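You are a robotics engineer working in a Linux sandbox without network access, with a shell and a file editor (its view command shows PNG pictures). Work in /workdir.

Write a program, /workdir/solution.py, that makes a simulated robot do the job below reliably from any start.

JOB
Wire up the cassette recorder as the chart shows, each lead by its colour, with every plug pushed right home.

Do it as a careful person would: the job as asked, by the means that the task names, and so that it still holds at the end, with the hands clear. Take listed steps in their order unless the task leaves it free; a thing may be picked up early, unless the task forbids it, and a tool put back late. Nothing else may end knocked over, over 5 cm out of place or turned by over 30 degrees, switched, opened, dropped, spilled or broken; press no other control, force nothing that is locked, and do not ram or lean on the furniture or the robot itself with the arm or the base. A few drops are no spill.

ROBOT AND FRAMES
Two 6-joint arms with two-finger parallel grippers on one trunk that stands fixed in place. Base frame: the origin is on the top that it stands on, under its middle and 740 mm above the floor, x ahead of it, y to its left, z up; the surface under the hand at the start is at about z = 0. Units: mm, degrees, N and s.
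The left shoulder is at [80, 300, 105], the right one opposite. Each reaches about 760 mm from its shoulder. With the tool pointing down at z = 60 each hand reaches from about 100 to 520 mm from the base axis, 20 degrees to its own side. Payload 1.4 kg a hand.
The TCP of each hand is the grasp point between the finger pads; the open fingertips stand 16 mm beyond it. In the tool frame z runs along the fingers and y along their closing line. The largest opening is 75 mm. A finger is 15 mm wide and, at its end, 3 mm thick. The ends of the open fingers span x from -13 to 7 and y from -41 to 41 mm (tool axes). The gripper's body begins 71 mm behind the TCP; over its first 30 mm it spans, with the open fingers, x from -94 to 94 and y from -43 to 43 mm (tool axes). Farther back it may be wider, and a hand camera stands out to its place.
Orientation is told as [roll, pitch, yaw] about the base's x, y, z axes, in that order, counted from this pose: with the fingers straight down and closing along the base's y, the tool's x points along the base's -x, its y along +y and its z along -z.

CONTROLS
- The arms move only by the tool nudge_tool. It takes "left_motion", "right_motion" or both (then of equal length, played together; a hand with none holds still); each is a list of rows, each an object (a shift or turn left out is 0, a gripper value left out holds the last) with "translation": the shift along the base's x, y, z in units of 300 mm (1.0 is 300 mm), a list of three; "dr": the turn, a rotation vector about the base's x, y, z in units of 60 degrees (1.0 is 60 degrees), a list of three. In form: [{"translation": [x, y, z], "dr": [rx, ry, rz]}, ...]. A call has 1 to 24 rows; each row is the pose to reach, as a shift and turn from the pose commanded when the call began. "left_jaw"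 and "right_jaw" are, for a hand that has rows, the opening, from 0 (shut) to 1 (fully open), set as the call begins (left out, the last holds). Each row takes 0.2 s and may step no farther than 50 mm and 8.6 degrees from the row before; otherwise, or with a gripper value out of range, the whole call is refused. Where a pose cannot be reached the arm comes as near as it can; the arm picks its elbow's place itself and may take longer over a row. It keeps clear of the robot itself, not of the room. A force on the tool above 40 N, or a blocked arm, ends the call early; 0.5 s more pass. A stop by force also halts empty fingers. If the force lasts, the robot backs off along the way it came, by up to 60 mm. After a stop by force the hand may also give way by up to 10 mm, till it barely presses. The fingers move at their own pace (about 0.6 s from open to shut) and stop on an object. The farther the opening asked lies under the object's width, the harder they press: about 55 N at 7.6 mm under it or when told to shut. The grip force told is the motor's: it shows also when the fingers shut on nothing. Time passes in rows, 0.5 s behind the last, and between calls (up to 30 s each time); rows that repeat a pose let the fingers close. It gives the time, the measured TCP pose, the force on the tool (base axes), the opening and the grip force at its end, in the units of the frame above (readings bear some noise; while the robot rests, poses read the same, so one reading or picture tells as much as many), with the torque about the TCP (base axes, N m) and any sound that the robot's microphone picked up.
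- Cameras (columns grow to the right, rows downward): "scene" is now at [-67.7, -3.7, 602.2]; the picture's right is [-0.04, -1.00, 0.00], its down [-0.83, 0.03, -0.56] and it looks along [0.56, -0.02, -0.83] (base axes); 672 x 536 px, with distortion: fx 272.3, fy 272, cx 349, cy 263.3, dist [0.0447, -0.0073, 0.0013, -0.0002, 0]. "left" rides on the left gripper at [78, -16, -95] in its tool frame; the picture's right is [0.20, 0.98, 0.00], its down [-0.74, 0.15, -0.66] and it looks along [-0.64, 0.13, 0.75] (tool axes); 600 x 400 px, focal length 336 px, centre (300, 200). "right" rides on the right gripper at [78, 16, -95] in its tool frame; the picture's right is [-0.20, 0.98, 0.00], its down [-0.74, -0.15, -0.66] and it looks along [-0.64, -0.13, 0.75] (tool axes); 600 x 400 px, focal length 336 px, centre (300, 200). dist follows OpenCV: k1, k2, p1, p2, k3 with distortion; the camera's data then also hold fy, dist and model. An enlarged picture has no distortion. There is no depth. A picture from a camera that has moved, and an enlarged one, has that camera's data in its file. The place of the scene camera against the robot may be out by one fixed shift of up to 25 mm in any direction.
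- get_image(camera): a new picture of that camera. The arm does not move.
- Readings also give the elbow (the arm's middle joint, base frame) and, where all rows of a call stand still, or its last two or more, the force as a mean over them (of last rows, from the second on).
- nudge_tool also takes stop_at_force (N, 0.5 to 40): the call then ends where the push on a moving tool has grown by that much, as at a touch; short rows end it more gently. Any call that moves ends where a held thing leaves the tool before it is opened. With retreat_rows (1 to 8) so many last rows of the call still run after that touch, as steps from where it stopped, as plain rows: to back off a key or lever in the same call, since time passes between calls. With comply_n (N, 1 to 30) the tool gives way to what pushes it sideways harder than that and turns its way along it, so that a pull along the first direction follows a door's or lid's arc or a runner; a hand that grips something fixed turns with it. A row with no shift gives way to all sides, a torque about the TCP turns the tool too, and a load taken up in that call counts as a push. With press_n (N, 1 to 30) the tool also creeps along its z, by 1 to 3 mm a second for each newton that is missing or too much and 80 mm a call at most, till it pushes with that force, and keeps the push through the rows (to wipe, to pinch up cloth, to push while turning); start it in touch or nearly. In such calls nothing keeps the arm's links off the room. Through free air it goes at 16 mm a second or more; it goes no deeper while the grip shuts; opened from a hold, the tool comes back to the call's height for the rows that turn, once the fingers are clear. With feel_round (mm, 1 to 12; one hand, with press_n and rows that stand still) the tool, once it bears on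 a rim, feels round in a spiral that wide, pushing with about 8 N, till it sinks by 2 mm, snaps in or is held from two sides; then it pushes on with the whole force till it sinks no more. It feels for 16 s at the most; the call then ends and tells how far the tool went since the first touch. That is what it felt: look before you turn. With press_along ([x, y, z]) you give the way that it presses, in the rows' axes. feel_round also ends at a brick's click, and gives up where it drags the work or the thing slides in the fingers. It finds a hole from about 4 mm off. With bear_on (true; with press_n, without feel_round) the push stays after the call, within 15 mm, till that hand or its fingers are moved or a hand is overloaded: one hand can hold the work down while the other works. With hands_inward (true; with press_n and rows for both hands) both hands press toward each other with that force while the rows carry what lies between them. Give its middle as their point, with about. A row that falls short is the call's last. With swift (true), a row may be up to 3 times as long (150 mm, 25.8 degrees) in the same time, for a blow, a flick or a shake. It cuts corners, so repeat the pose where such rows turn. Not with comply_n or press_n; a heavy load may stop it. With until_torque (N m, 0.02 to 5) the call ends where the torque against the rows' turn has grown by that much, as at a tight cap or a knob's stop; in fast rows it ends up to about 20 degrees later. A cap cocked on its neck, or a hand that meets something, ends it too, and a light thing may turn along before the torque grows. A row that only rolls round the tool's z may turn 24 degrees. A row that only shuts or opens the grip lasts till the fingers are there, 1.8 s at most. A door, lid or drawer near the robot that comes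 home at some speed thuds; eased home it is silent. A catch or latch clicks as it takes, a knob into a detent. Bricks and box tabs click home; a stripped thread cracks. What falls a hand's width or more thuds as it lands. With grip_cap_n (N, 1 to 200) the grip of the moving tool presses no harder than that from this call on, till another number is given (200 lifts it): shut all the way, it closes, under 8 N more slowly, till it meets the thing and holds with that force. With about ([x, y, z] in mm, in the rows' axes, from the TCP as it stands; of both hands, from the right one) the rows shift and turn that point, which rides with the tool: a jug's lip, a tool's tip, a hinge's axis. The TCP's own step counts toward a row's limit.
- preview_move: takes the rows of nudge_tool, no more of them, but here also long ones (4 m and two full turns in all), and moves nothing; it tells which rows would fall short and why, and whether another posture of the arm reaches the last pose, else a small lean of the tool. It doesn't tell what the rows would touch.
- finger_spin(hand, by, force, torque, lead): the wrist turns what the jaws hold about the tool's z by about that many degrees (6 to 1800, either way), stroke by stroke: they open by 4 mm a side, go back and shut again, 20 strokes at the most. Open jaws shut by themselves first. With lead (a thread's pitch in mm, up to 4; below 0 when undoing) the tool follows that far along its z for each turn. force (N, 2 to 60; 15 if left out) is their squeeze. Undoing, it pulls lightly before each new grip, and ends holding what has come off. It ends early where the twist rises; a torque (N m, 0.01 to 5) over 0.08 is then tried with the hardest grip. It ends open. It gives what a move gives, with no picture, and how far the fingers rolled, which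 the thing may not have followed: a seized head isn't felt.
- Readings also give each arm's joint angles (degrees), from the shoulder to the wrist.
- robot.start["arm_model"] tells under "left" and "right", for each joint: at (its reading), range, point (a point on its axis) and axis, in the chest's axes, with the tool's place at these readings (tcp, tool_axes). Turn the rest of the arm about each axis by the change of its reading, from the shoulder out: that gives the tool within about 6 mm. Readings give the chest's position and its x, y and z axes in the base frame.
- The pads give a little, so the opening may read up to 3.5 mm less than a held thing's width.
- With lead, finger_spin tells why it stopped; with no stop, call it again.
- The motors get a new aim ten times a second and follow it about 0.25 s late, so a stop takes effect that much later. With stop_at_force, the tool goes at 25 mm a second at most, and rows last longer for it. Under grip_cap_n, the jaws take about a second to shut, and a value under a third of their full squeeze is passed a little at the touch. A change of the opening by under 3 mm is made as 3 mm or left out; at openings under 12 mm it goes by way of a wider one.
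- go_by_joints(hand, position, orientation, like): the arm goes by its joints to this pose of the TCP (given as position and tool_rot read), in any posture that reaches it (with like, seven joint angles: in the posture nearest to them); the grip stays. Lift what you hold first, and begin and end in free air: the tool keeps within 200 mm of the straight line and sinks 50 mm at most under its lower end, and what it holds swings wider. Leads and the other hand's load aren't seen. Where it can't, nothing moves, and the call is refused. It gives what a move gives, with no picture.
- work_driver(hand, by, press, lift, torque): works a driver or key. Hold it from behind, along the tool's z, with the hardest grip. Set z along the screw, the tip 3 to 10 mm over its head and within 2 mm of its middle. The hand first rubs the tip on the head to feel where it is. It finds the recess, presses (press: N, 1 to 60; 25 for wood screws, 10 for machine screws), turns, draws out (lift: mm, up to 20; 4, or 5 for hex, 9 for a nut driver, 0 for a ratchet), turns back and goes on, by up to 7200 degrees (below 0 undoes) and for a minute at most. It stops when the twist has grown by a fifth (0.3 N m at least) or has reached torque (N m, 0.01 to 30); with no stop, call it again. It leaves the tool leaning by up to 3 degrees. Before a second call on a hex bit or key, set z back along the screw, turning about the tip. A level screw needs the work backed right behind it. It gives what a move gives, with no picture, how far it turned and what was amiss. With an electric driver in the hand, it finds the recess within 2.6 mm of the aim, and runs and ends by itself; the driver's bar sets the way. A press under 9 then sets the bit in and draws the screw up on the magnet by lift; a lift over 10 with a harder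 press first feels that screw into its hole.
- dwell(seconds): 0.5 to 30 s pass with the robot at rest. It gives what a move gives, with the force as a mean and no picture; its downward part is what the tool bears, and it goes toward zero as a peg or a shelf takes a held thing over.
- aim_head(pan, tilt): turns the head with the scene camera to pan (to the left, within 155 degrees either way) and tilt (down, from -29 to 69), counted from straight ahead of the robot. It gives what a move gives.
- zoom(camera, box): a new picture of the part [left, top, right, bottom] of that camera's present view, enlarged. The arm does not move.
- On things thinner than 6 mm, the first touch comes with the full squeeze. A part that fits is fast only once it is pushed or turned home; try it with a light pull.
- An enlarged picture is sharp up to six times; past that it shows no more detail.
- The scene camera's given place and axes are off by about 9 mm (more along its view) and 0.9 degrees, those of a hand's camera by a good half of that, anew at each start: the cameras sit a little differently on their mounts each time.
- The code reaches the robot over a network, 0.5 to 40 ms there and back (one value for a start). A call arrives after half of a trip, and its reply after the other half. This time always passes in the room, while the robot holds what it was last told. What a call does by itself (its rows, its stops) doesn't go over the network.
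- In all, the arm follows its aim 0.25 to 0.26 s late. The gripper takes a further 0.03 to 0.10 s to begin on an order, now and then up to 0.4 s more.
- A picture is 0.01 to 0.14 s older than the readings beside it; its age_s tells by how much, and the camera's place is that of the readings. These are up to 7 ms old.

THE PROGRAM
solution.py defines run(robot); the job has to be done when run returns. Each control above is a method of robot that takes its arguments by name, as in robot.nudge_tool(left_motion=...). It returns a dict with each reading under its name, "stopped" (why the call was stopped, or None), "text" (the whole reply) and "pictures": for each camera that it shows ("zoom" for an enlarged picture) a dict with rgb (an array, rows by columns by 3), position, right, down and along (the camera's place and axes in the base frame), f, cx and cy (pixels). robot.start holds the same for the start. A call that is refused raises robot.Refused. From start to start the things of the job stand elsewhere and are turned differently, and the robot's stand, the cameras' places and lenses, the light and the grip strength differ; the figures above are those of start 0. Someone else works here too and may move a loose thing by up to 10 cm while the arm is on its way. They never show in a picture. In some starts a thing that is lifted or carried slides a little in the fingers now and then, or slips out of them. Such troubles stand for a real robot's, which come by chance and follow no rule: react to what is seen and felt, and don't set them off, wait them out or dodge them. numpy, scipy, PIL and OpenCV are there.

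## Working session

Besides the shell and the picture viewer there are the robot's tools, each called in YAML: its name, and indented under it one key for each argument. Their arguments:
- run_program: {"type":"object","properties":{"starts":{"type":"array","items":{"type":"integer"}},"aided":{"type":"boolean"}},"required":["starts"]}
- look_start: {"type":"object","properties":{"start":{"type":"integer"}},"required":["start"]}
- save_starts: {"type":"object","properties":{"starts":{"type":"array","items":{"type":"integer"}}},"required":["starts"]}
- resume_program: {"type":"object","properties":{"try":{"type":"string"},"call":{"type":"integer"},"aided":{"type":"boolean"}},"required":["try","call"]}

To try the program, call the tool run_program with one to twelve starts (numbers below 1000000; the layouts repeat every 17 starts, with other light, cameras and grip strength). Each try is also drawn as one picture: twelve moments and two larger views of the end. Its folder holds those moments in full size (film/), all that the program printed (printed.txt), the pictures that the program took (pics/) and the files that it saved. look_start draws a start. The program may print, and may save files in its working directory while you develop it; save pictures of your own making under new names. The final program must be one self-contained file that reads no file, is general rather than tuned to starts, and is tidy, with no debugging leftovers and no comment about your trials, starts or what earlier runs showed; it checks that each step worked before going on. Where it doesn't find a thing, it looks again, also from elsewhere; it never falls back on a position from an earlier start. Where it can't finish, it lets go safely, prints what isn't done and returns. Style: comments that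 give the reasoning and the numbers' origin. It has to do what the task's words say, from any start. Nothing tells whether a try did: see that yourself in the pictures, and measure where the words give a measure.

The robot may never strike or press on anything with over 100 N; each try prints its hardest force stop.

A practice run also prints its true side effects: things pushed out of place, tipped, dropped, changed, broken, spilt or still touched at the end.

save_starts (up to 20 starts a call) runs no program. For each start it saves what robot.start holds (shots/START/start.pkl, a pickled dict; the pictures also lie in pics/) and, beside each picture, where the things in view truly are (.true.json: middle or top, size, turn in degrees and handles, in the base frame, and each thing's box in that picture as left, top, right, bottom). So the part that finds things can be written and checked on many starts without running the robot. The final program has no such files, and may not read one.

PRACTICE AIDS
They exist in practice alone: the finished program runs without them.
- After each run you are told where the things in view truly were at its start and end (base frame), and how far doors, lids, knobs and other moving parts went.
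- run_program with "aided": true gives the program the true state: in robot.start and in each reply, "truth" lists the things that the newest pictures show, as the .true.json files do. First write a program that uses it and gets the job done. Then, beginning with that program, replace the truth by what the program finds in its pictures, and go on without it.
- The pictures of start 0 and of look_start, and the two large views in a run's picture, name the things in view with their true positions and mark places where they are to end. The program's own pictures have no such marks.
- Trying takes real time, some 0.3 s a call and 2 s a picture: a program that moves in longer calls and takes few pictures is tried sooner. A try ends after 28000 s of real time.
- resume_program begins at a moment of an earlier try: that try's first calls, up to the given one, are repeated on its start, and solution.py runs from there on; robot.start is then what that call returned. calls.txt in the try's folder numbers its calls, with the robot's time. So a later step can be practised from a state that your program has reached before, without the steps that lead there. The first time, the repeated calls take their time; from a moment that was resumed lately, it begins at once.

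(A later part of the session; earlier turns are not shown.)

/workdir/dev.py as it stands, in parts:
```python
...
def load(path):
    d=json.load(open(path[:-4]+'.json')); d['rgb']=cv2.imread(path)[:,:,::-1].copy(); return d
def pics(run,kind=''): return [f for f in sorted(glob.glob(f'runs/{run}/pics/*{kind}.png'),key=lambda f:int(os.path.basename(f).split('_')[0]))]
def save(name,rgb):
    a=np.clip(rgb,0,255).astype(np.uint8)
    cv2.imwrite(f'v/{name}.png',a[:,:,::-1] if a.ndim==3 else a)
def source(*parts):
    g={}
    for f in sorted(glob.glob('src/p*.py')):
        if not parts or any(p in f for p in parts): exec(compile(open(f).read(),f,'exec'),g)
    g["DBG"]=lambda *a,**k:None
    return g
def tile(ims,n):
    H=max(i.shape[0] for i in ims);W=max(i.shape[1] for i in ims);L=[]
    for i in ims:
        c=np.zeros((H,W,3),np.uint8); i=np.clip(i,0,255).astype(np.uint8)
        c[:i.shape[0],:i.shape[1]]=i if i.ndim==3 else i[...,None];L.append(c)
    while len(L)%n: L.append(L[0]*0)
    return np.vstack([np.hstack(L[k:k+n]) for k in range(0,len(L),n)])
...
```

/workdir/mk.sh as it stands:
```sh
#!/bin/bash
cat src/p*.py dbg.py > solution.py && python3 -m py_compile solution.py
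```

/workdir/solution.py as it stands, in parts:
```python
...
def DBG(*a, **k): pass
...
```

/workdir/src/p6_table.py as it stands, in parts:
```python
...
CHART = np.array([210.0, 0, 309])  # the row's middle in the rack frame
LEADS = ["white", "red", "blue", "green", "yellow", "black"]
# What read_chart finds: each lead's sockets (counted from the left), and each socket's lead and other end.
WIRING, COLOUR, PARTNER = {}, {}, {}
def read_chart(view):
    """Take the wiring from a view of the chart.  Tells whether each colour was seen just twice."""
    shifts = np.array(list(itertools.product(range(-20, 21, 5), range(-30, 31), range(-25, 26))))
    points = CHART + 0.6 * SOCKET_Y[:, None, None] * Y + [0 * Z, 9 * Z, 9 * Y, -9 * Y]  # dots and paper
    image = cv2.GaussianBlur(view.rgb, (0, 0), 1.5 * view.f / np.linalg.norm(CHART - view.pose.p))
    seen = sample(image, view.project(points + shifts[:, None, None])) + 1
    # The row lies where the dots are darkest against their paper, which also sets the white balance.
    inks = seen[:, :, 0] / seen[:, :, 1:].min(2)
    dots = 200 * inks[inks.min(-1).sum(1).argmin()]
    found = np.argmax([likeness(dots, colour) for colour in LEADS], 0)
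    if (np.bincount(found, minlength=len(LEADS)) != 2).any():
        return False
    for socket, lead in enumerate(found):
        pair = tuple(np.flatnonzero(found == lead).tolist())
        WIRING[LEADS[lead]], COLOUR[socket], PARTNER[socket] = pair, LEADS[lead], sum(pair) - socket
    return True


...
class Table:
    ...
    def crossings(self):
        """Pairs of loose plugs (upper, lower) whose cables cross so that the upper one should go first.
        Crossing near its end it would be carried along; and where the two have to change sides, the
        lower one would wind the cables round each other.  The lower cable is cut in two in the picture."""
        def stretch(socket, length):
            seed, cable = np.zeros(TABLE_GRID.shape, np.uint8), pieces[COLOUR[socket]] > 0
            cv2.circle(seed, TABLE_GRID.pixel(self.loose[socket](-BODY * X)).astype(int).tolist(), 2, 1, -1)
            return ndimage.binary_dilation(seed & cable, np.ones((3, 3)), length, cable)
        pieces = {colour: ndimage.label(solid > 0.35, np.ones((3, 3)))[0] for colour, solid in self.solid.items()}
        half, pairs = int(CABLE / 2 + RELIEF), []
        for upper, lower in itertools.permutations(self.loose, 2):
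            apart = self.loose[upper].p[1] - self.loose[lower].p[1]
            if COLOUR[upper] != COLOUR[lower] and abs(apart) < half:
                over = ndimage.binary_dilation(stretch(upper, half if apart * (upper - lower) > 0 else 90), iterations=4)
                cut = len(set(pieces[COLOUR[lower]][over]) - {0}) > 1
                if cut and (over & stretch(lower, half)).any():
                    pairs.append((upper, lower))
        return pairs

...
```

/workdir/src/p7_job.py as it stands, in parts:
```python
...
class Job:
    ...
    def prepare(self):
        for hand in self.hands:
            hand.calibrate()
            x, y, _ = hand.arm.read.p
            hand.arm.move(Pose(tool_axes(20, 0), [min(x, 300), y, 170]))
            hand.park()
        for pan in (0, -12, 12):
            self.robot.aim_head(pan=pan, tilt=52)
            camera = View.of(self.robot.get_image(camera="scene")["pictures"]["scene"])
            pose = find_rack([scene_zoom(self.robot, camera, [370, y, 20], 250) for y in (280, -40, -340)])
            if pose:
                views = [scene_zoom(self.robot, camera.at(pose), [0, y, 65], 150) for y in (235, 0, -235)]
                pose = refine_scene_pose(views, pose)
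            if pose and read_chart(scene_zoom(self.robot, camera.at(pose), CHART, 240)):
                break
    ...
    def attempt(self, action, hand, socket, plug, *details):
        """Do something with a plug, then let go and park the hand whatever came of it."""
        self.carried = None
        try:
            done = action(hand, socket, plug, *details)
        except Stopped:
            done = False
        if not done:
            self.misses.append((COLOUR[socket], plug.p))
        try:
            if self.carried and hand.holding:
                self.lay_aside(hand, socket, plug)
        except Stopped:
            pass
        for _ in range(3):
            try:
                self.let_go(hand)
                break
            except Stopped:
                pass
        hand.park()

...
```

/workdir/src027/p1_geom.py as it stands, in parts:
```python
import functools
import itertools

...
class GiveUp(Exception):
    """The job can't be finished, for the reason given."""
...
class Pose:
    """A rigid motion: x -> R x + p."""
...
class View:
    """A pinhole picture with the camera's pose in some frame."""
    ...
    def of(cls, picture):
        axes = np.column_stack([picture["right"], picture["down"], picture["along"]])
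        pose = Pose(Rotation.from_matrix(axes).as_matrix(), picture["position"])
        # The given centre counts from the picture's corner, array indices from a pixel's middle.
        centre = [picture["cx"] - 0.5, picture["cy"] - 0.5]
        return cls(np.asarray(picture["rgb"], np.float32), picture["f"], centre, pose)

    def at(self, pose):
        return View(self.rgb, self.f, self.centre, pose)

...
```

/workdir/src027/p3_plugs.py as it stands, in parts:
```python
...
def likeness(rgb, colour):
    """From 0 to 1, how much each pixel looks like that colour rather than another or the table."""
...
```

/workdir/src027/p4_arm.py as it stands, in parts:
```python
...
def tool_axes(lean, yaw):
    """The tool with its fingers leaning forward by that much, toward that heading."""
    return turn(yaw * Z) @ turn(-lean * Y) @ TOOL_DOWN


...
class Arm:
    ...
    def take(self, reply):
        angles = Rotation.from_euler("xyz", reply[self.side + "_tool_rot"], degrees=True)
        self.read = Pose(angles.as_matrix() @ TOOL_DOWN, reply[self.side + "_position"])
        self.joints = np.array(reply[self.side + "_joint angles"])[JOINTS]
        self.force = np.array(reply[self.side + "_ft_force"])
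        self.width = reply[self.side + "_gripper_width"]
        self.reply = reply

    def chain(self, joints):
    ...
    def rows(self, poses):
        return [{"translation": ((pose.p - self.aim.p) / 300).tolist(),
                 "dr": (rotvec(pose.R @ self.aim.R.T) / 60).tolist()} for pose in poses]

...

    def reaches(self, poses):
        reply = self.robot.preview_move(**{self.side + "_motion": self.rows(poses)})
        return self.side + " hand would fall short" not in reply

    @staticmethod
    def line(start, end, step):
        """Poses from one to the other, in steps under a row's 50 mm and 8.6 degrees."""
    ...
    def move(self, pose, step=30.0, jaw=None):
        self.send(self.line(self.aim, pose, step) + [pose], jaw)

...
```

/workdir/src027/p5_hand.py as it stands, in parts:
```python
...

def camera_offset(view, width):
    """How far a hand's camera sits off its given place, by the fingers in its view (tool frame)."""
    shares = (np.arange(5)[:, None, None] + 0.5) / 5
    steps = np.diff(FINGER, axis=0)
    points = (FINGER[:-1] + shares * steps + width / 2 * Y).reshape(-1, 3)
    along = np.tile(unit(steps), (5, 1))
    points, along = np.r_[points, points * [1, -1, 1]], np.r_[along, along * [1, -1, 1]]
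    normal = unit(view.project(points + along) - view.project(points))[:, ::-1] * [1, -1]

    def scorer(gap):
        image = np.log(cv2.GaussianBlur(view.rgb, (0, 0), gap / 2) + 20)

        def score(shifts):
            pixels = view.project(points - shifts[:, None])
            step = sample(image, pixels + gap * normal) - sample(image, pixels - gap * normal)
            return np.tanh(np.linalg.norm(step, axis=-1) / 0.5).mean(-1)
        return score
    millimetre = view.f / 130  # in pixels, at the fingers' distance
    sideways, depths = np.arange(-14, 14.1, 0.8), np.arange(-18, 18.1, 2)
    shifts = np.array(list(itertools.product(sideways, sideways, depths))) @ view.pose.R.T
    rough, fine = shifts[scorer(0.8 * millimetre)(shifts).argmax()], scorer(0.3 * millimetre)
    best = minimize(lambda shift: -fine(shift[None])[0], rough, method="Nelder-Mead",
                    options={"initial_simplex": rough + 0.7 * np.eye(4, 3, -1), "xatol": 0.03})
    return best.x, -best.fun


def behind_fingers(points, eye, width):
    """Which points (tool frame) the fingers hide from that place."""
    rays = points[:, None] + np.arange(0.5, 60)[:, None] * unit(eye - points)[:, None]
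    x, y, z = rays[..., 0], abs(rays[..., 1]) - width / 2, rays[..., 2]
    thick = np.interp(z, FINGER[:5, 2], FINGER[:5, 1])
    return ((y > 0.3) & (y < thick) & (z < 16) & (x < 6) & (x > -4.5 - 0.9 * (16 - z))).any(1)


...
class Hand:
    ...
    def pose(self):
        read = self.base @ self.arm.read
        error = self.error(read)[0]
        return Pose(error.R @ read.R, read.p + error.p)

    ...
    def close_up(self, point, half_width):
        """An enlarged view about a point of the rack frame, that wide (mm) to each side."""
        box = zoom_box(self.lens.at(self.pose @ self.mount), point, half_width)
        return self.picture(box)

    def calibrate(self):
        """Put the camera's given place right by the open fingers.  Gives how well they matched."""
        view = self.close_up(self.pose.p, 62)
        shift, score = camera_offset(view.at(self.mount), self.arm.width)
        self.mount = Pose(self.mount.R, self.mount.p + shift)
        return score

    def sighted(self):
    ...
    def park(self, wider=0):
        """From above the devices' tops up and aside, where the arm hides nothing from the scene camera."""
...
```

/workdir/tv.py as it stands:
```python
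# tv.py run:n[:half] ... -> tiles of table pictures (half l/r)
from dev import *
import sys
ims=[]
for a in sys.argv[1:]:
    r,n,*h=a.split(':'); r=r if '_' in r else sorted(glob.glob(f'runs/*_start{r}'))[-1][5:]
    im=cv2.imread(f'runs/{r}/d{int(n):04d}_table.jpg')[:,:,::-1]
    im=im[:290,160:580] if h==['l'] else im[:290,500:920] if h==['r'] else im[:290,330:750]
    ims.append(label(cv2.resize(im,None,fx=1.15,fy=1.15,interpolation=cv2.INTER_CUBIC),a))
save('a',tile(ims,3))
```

```bash
cd /workdir && ./mk.sh && cat > c4.py <<'E'
from dev import *
import pickle,time
g=source(); View,Grid,Pose,X,Y,Z=[g[k] for k in 'View Grid Pose X Y Z'.split()]
low=pickle.load(open('v/charts.pkl','rb'))
hi={r:pickle.load(open(r,'rb')) for r in glob.glob('runs/030*/chart.pkl')}
L=g['likeness']; rec=[]; D=[]
def spy(a,c): r=L(a,c); rec.append(r); D.append(a); return r
g['likeness']=spy
for out in (hi,low):
  A=[]
  for r,(im,f,c,R,p) in out.items():
    rec.clear(); ok=g['read_chart'](View(im.astype(np.float32),f,c,Pose(R,p))); s=np.sort(rec,0)
    A.append(D[-1]/200)
    if out is hi: print(r,ok,(s[-1]-s[-2]).round(2),im.shape)
  A=np.array(A); print(np.hstack([A.mean(0),A.min(0),A.max(0)]))
save('a',tile([v[0] for v in hi.values()],2))
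E
python3 c4.py
```

```text
runs/030_start64/chart.pkl True [1. 1. 1. 1. 1. 1. 1. 1. 1. 1. 1. 1.] (538, 672, 3)
runs/030_start76/chart.pkl True [1.   1.   1.   1.   1.   1.   0.67 1.   1.   0.59 1.   1.  ] (538, 672, 3)
runs/030_start71/chart.pkl True [1.   1.   1.   1.   1.   1.   0.83 1.   1.   0.62 1.   1.  ] (538, 672, 3)
runs/030_start82/chart.pkl True [1. 1. 1. 1. 1. 1. 1. 1. 1. 1. 1. 1.] (538, 672, 3)
[[0.3  0.45 0.85 0.25 0.42 0.84 0.34 0.49 0.86]
 [1.03 1.05 1.08 1.   1.02 1.05 1.05 1.07 1.1 ]
 [0.92 0.29 0.26 0.88 0.26 0.25 0.97 0.32 0.27]
 [0.3  0.45 0.85 0.25 0.42 0.85 0.34 0.48 0.86]
 [1.03 1.05 1.08 1.01 1.03 1.06 1.06 1.07 1.1 ]
 [0.93 0.29 0.26 0.88 0.26 0.25 0.98 0.32 0.28]
 [1.03 0.94 0.34 1.01 0.91 0.22 1.06 0.96 0.46]
 [0.3  0.28 0.28 0.25 0.26 0.27 0.35 0.31 0.29]
 [0.34 0.68 0.36 0.29 0.64 0.35 0.39 0.71 0.37]
 [1.03 0.94 0.35 1.01 0.91 0.22 1.06 0.96 0.47]
 [0.3  0.28 0.29 0.25 0.26 0.27 0.35 0.31 0.3 ]
 [0.34 0.67 0.36 0.29 0.65 0.35 0.38 0.7  0.36]]
[[0.32 0.42 0.69 0.29 0.37 0.6  0.37 0.44 0.77]
 [1.04 1.05 1.08 1.   1.03 1.04 1.09 1.11 1.14]
 [0.76 0.32 0.3  0.69 0.29 0.24 0.83 0.38 0.35]
 [0.32 0.41 0.7  0.27 0.38 0.61 0.36 0.44 0.76]
 [1.06 1.08 1.11 1.01 1.02 1.06 1.12 1.14 1.17]
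 [0.78 0.32 0.29 0.71 0.29 0.24 0.86 0.38 0.36]
 [1.02 0.92 0.45 0.97 0.89 0.36 1.07 0.96 0.53]
 [0.28 0.26 0.25 0.24 0.23 0.19 0.33 0.31 0.29]
 [0.37 0.6  0.38 0.31 0.54 0.34 0.43 0.64 0.42]
 [1.02 0.93 0.45 0.98 0.89 0.36 1.07 0.97 0.55]
 [0.28 0.26 0.25 0.23 0.21 0.17 0.33 0.31 0.29]
 [0.38 0.6  0.39 0.34 0.54 0.33 0.44 0.64 0.45]]
```

View /workdir/v/a.png

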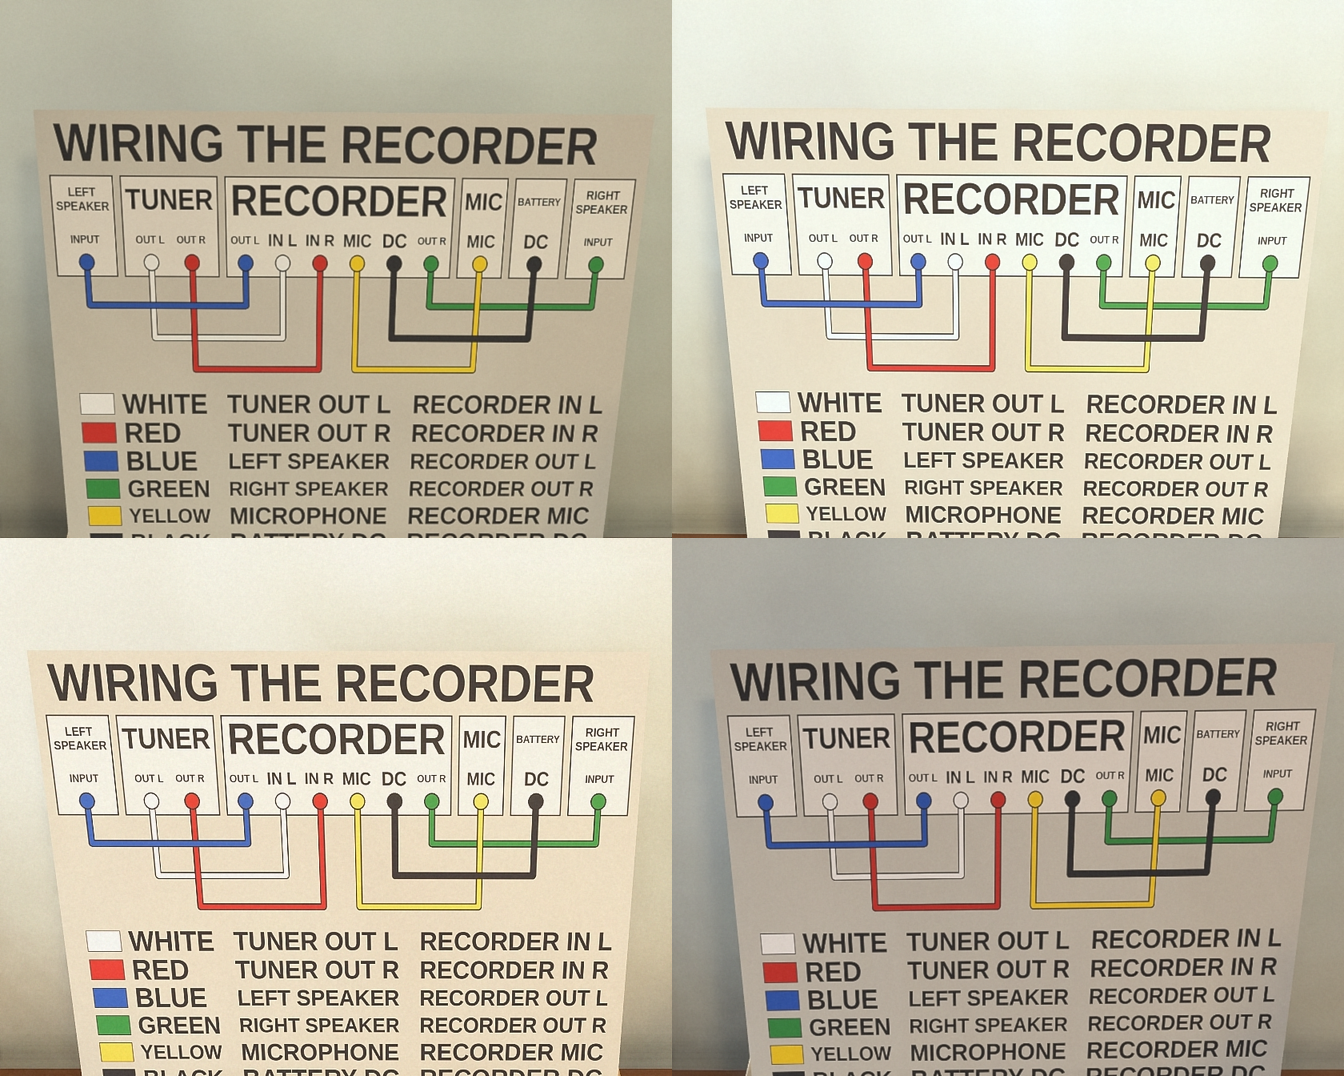

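```bash
cd /workdir && python3 - <<'E'
def sub(f,a,b):
    s=open(f).read(); assert s.count(a)==1,(f,a,s.count(a)); open(f,'w').write(s.replace(a,b))
sub('src/p6_table.py','''LEADS = ["white", "red", "blue", "green", "yellow", "black"]
''','''# The dots' red, green and blue as shares of the paper's, as measured on it.
INKS = {"white": (1, 1, 1), "red": (0.9, 0.3, 0.25), "blue": (0.3, 0.45, 0.85), "green": (0.35, 0.65, 0.35),
        "yellow": (1, 0.95, 0.35), "black": (0.3, 0.3, 0.3)}
''')
sub('src/p6_table.py','''    dots = 200 * inks[inks.min(-1).sum(1).argmin()]
    found = np.argmax([likeness(dots, colour) for colour in LEADS], 0)
    if (np.bincount(found, minlength=len(LEADS)) != 2).any():
        return False
    for socket, lead in enumerate(found):
        pair = tuple(np.flatnonzero(found == lead).tolist())
        WIRING[LEADS[lead]], COLOUR[socket], PARTNER[socket] = pair, LEADS[lead], sum(pair) - socket
    return True
''','''    dots = inks[inks.min(-1).sum(1).argmin()]
    colours = [min(INKS, key=lambda colour: np.linalg.norm(dot - INKS[colour])) for dot in dots]
    if any(colours.count(colour) != 2 for colour in INKS):
        return False
    for socket, colour in enumerate(colours):
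        pair = tuple(k for k, other in enumerate(colours) if other == colour)
        WIRING[colour], COLOUR[socket], PARTNER[socket] = pair, colour, sum(pair) - socket
    return True
''')
E
cat > c3.py <<'E'
from dev import *
import pickle,time
g=source(); View,Grid,Pose,X,Y,Z=[g[k] for k in 'View Grid Pose X Y Z'.split()]
out=pickle.load(open('v/charts.pkl','rb')); out.update({r:pickle.load(open(r,'rb')) for r in glob.glob('runs/030*/chart.pkl')})
R_=[]
for r,(im,f,c,R,p) in out.items():
    for d in ('WIRING','COLOUR','PARTNER'): g[d].clear()
    ok=g['read_chart'](View(im.astype(np.float32),f,c,Pose(R,p)))
    R_.append(ok and list(g['WIRING'].items())==list({"blue": (0, 3), "white": (1, 4), "red": (2, 5), "yellow": (6, 9), "black": (7, 10), "green": (8, 11)}.items()))
print(sum(R_),len(R_))
# finger calibration scores
st=pickle.load(open('shots/0/start.pkl','rb'))
class Rb: start=st
mounts={s:g['Hand'](Rb,s).mount for s in ('left','right')}
for r in sorted(glob.glob('runs/02[357]_*')):
    zs=pics(os.path.basename(r),'zoom')[:2]
    print(r[5:],*[ (lambda s,q:f'{s.round(1)} {q:.2f}')(*g['camera_offset'](View.of(load(f)).at(mounts[s]),75.)) for f,s in zip(zs,mounts)])
E
python3 c3.py; grep -n "TEST\|WIRING" dev.py t2.py tv.py sm.py | head
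```

```text
28 28
023_start18
023_start22
023_start23
023_start32
023_start36
023_start42
023_start44
023_start46
023_start47
023_start48
023_start58
023_start60
025_start18 [-8.2  2.  12.2] 0.70 [ 4.  -4.7  5.4] 0.52
025_start22 [-1.7  7.7  7.1] 0.80 [ 0.3  4.  -4. ] 0.63
025_start36 [ 4.2 -3.3 -1.6] 0.77 [-3.7  1.1  3.2] 0.59
025_start48 [6.7 1.3 2.8] 0.82 [11.2 -1.6 -6.7] 0.60
025_start60 [ 8.3  3.6 -9.9] 0.80 [ 1.5 -6.7  5.6] 0.66
025_start61 [-12.3   3.   11.1] 0.78 [ 1.3 -2.1 -4.5] 0.57
025_start62 [ 0.9  3.  -8.5] 0.81 [ 2.7  5.9 -4.8] 0.69
025_start66 [-0.8 -0.1 -4.5] 0.71 [-0.  -4.9 -6. ] 0.60
025_start67 [ 6.   3.4 -3.8] 0.79 [-3.2  0.7  1.2] 0.57
025_start68 [10.3 -4.5 -3.2] 0.81 [-1.2 -5.8 -1.2] 0.60
025_start71 [-6.1  3.7 10. ] 0.69 [ 2.4 -1.7 -6.9] 0.65
025_start72 [ 5.5 -5.1 -6.9] 0.74 [ 6.   0.8 -2.3] 0.62
027_start63 [ 2.2 -4.5 -0.5] 0.85 [ 1.3 -2.7  7.8] 0.66
027_start64 [ 4.   2.1 -0.4] 0.83 [-7.4  3.5  2.9] 0.59
027_start65 [ 1.1 -2.7  8. ] 0.75 [ 3.7  3.5 -2.2] 0.57
027_start70 [-3.3  1.   7.1] 0.78 [-5.5 -0.4  1.5] 0.76
027_start74 [-6.8  6.9  6.6] 0.79 [-5.2  2.2 -0.8] 0.50
027_start75 [-1.4 -4.9 -7.5] 0.87 [ 0.1 -4.3  6.4] 0.61
027_start76 [ 3.1  3.  -0.2] 0.79 [12.   4.7 -4.2] 0.61
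027_start77 [-1.4  3.4 -6.5] 0.75 [ 5.1 -3.3 -7. ] 0.70
027_start78 [-8.2  2.2  6. ] 0.68 [-5.2  0.  -1.8] 0.66
027_start82 [-1.4 -1.2  1.3] 0.84 [ 3.9 -1.  -6.5] 0.63
027_start87 [ 3.5  6.6 -4.8] 0.72 [-2.4  4.7  1. ] 0.68
027_start94 [-7.4  0.8  7. ] 0.82 [-3.3 -3.3 -4.4] 0.80
```

```bash
cd /workdir && cat > c5.py <<'E'
from dev import *
import pickle,time,re
g=source(); View=g['View']
src=open('src/p5_hand.py').read()
f=src[src.index('def camera_offset'):src.index('def behind_fingers')]
f=f.replace('np.arange(-18, 18.1, 2)','np.arange(-24, 24.1, 2)').replace('def camera_offset(view, width)','def co2(view, width, avoid=None)')
f=f.replace('    rough, fine =','    if avoid is not None: shifts = shifts[np.linalg.norm((shifts-avoid)@view.pose.R*[1,1,.4],axis=1)>3]\n    rough, fine =')
exec(f,g)
st=pickle.load(open('shots/0/start.pkl','rb'))
class Rb: start=st
mounts={s:g['Hand'](Rb,s).mount for s in ('left','right')}
for r in sorted(glob.glob('runs/02[57]_*')):
    zs=pics(os.path.basename(r),'zoom')[:2]; o=[]
    for fn,s in zip(zs,mounts):
        v=View.of(load(fn)).at(mounts[s]); a,qa=g['camera_offset'](v,75.); b,qb=g['co2'](v,75.); c,qc=g['co2'](v,75.,b)
        o.append(f'{np.linalg.norm(a-b):.1f} {qb:.2f} false {qc:.2f} ({np.linalg.norm(c-b):4.1f})')
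    print(r[5:],*o,sep=' | ')
E
python3 c5.py
```

```text
025_start18 | 0.0 0.70 false 0.52 ( 8.8) | 0.0 0.52 false 0.40 (16.1)
025_start22 | 0.0 0.80 false 0.59 (11.2) | 0.0 0.63 false 0.41 ( 7.3)
025_start36 | 0.0 0.77 false 0.50 (10.8) | 0.0 0.59 false 0.40 (27.7)
025_start48 | 0.0 0.82 false 0.63 ( 9.4) | 0.0 0.60 false 0.41 ( 8.3)
025_start60 | 0.0 0.80 false 0.80 ( 0.0) | 0.0 0.66 false 0.35 (15.1)
025_start61 | 0.0 0.78 false 0.32 (24.1) | 0.0 0.57 false 0.42 (13.2)
025_start62 | 0.0 0.81 false 0.81 ( 0.0) | 0.0 0.69 false 0.39 (27.4)
025_start66 | 0.0 0.71 false 0.50 (11.1) | 0.0 0.60 false 0.41 (24.0)
025_start67 | 0.0 0.79 false 0.55 (11.9) | 0.0 0.57 false 0.41 (11.1)
025_start68 | 0.0 0.81 false 0.61 ( 9.7) | 0.0 0.60 false 0.39 ( 8.2)
025_start71 | 0.0 0.69 false 0.49 ( 9.7) | 0.0 0.65 false 0.65 ( 0.0)
025_start72 | 0.0 0.74 false 0.58 (15.1) | 0.0 0.62 false 0.47 ( 6.6)
027_start63 | 0.0 0.85 false 0.57 (11.6) | 0.0 0.66 false 0.42 ( 8.1)
027_start64 | 0.0 0.83 false 0.58 (10.5) | 0.0 0.59 false 0.39 ( 8.3)
027_start65 | 0.0 0.75 false 0.54 ( 8.2) | 0.0 0.57 false 0.40 ( 9.1)
027_start70 | 0.0 0.78 false 0.78 ( 0.0) | 0.0 0.76 false 0.47 ( 7.9)
027_start74 | 0.0 0.79 false 0.56 ( 9.7) | 0.0 0.50 false 0.36 ( 9.4)
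027_start75 | 0.0 0.87 false 0.87 ( 0.0) | 0.0 0.61 false 0.43 ( 8.9)
027_start76 | 0.0 0.79 false 0.53 (18.3) | 0.0 0.61 false 0.50 (26.5)
027_start77 | 0.0 0.75 false 0.48 (10.8) | 0.0 0.70 false 0.42 (27.4)
027_start78 | 0.0 0.68 false 0.55 ( 5.7) | 0.0 0.66 false 0.46 (12.1)
027_start82 | 0.0 0.84 false 0.57 ( 9.8) | 0.0 0.63 false 0.43 ( 9.1)
027_start87 | 0.0 0.72 false 0.48 ( 8.0) | 0.0 0.68 false 0.47 (14.7)
027_start94 | 0.0 0.82 false 0.34 (29.6) | 0.0 0.80 false 0.44 (10.3)
```

```bash
cd /workdir && python3 - <<'E'
def sub(f,a,b):
    s=open(f).read(); assert s.count(a)==1,(f,a,s.count(a)); open(f,'w').write(s.replace(a,b))
sub('src/p5_hand.py','np.arange(-18, 18.1, 2)','np.arange(-24, 24.1, 2)')
sub('src/p5_hand.py','''    """How far a hand's camera sits off its given place, by the fingers in its view (tool frame)."""''',
'''    """How far a hand's camera sits off its given place, by the fingers in its view (tool frame), and how
    well they matched."""''')
sub('src/p5_hand.py','''        """Put the camera's given place right by the open fingers.  Gives how well they matched."""
        view = self.close_up(self.pose.p, 62)
        shift, score = camera_offset(view.at(self.mount), self.arm.width)
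        self.mount = Pose(self.mount.R, self.mount.p + shift)
        return score
''','''        """Put the camera's given place right by the open fingers.  Tells whether they were found."""
        view = self.close_up(self.pose.p, 62)
        shift, score = camera_offset(view.at(self.mount), self.arm.width)
        found = score > 0.45  # they score 0.5 before the dark devices and 0.8 before the table
        if found:
            self.mount = Pose(self.mount.R, self.mount.p + shift)
        return found
''')
sub('src/p7_job.py','''        for hand in self.hands:
            hand.calibrate()
            x, y, _ = hand.arm.read.p
            hand.arm.move(Pose(tool_axes(20, 0), [min(x, 300), y, 170]))
            hand.park()
''','''        """Find the devices, read the chart and learn where the cameras and the fingers truly are."""
        for hand in self.hands:
            found = hand.calibrate()
            x, y, _ = hand.arm.read.p
            hand.arm.move(Pose(tool_axes(20, 0), [min(x, 300), y, 170]))
            found = found or hand.calibrate()
            hand.park()
            if not (found or hand.calibrate()):
                raise GiveUp(f"the {hand.side} hand's camera did not find the fingers")
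''')
sub('src/p7_job.py','''    except Stopped:
        reasons.append("an arm was stopped")
''','''    except (Stopped, robot.Refused):
        reasons.append("a move was stopped or refused")
''')
sub('src/p4_arm.py','''    def reaches(self, poses):
        reply = self.robot.preview_move(**{self.side + "_motion": self.rows(poses)})
''','''    def reaches(self, poses):
        try:
            reply = self.robot.preview_move(**{self.side + "_motion": self.rows(poses)})
        except self.robot.Refused:
            return False
''')
sub('src/p4_arm.py','''        self.reply = reply
''','''        self.reply = reply  #DBG
''')
sub('src/p1_geom.py','import functools\n','''"""Wire up the cassette recorder as its chart shows.

The scene camera finds the devices, reads the chart and surveys the table before every step.  The plugs
are taken in the order that keeps the connected cables off the loose ones.  A hand grips a plug's body
from behind, measures it between the fingers, lines its pin up by the devices' fronts and pushes it home
with rising force.  The next survey checks that; a plug that is proud, dropped or moved is taken again.

Units: mm, degrees and N.
"""
import functools
''')
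E
cat > fin.py <<'E'
import glob,re,ast
s=''.join(open(f).read() for f in sorted(glob.glob('src/p*.py')))
s=''.join(l for l in s.splitlines(True) if not l.lstrip().startswith('DBG(') and '#DBG' not in l)
s=s.rstrip('\n')+'\n'
assert 'DBG' not in s
tree=ast.parse(s)
open('solution.py','w').write(s)
names=re.findall(r'[A-Za-z_][A-Za-z_0-9]*',s)
defs=[n.name for n in ast.walk(tree) if isinstance(n,(ast.FunctionDef,ast.ClassDef))]
used={n.id for n in ast.walk(tree) if isinstance(n,ast.Name) and isinstance(n.ctx,ast.Load)}|{n.attr for n in ast.walk(tree) if isinstance(n,ast.Attribute) and isinstance(n.ctx,ast.Load)}
print('unused defs',[d for d in defs if d not in used and not d.startswith('__')])
print('unused attrs',{n.attr for n in ast.walk(tree) if isinstance(n,ast.Attribute) and isinstance(n.ctx,ast.Store)}-used)
print('unused globals',[t.id for n in tree.body if isinstance(n,ast.Assign) for t in ast.walk(n) if isinstance(t,ast.Name) and isinstance(t.ctx,ast.Store) and t.id not in used])
for f in ast.walk(tree):
    if isinstance(f,ast.FunctionDef):
        ld={n.id for n in ast.walk(f) if isinstance(n,ast.Name) and isinstance(n.ctx,ast.Load)}
        st={n.id for n in ast.walk(f) if isinstance(n,ast.Name) and isinstance(n.ctx,ast.Store)}|{a.arg for a in f.args.args}
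        if st-ld-{'_','self','cls'}: print(f.name,st-ld-{'_','self','cls'})
L=s.splitlines(); print(len(L),'lines, longest',max(map(len,L)),[i+1 for i,l in enumerate(L) if len(l)>120])
E
python3 fin.py
```

```text
unused defs ['run']
unused attrs set()
unused globals []
shift {'plug'}
drag {'plug', 'socket'}
1643 lines, longest 121 [1027]
```

```bash
cd /workdir && python3 - <<'E'
def sub(f,a,b):
    s=open(f).read(); assert s.count(a)==1,(f,a,s.count(a)); open(f,'w').write(s.replace(a,b))
sub('src/p5_hand.py','# they score 0.5 before the dark devices and 0.8 before the table','# their outline scores from 0.5 to 0.9')
sub('src/p6_table.py','''                over = ndimage.binary_dilation(stretch(upper, half if apart * (upper - lower) > 0 else 90), iterations=4)
''','''                length = half if apart * (upper - lower) > 0 else 90
                over = ndimage.binary_dilation(stretch(upper, length), iterations=4)
''')
E
python3 fin.py && python3 -c "import solution" && cp -r src src031 && cp solution.py final031.py && md5sum solution.py
```

```text
unused defs ['run']
unused attrs set()
unused globals []
shift {'plug'}
drag {'plug', 'socket'}
1644 lines, longest 117 []
2c69d38f77742a1bcf4b703b0adecaee  solution.py
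```

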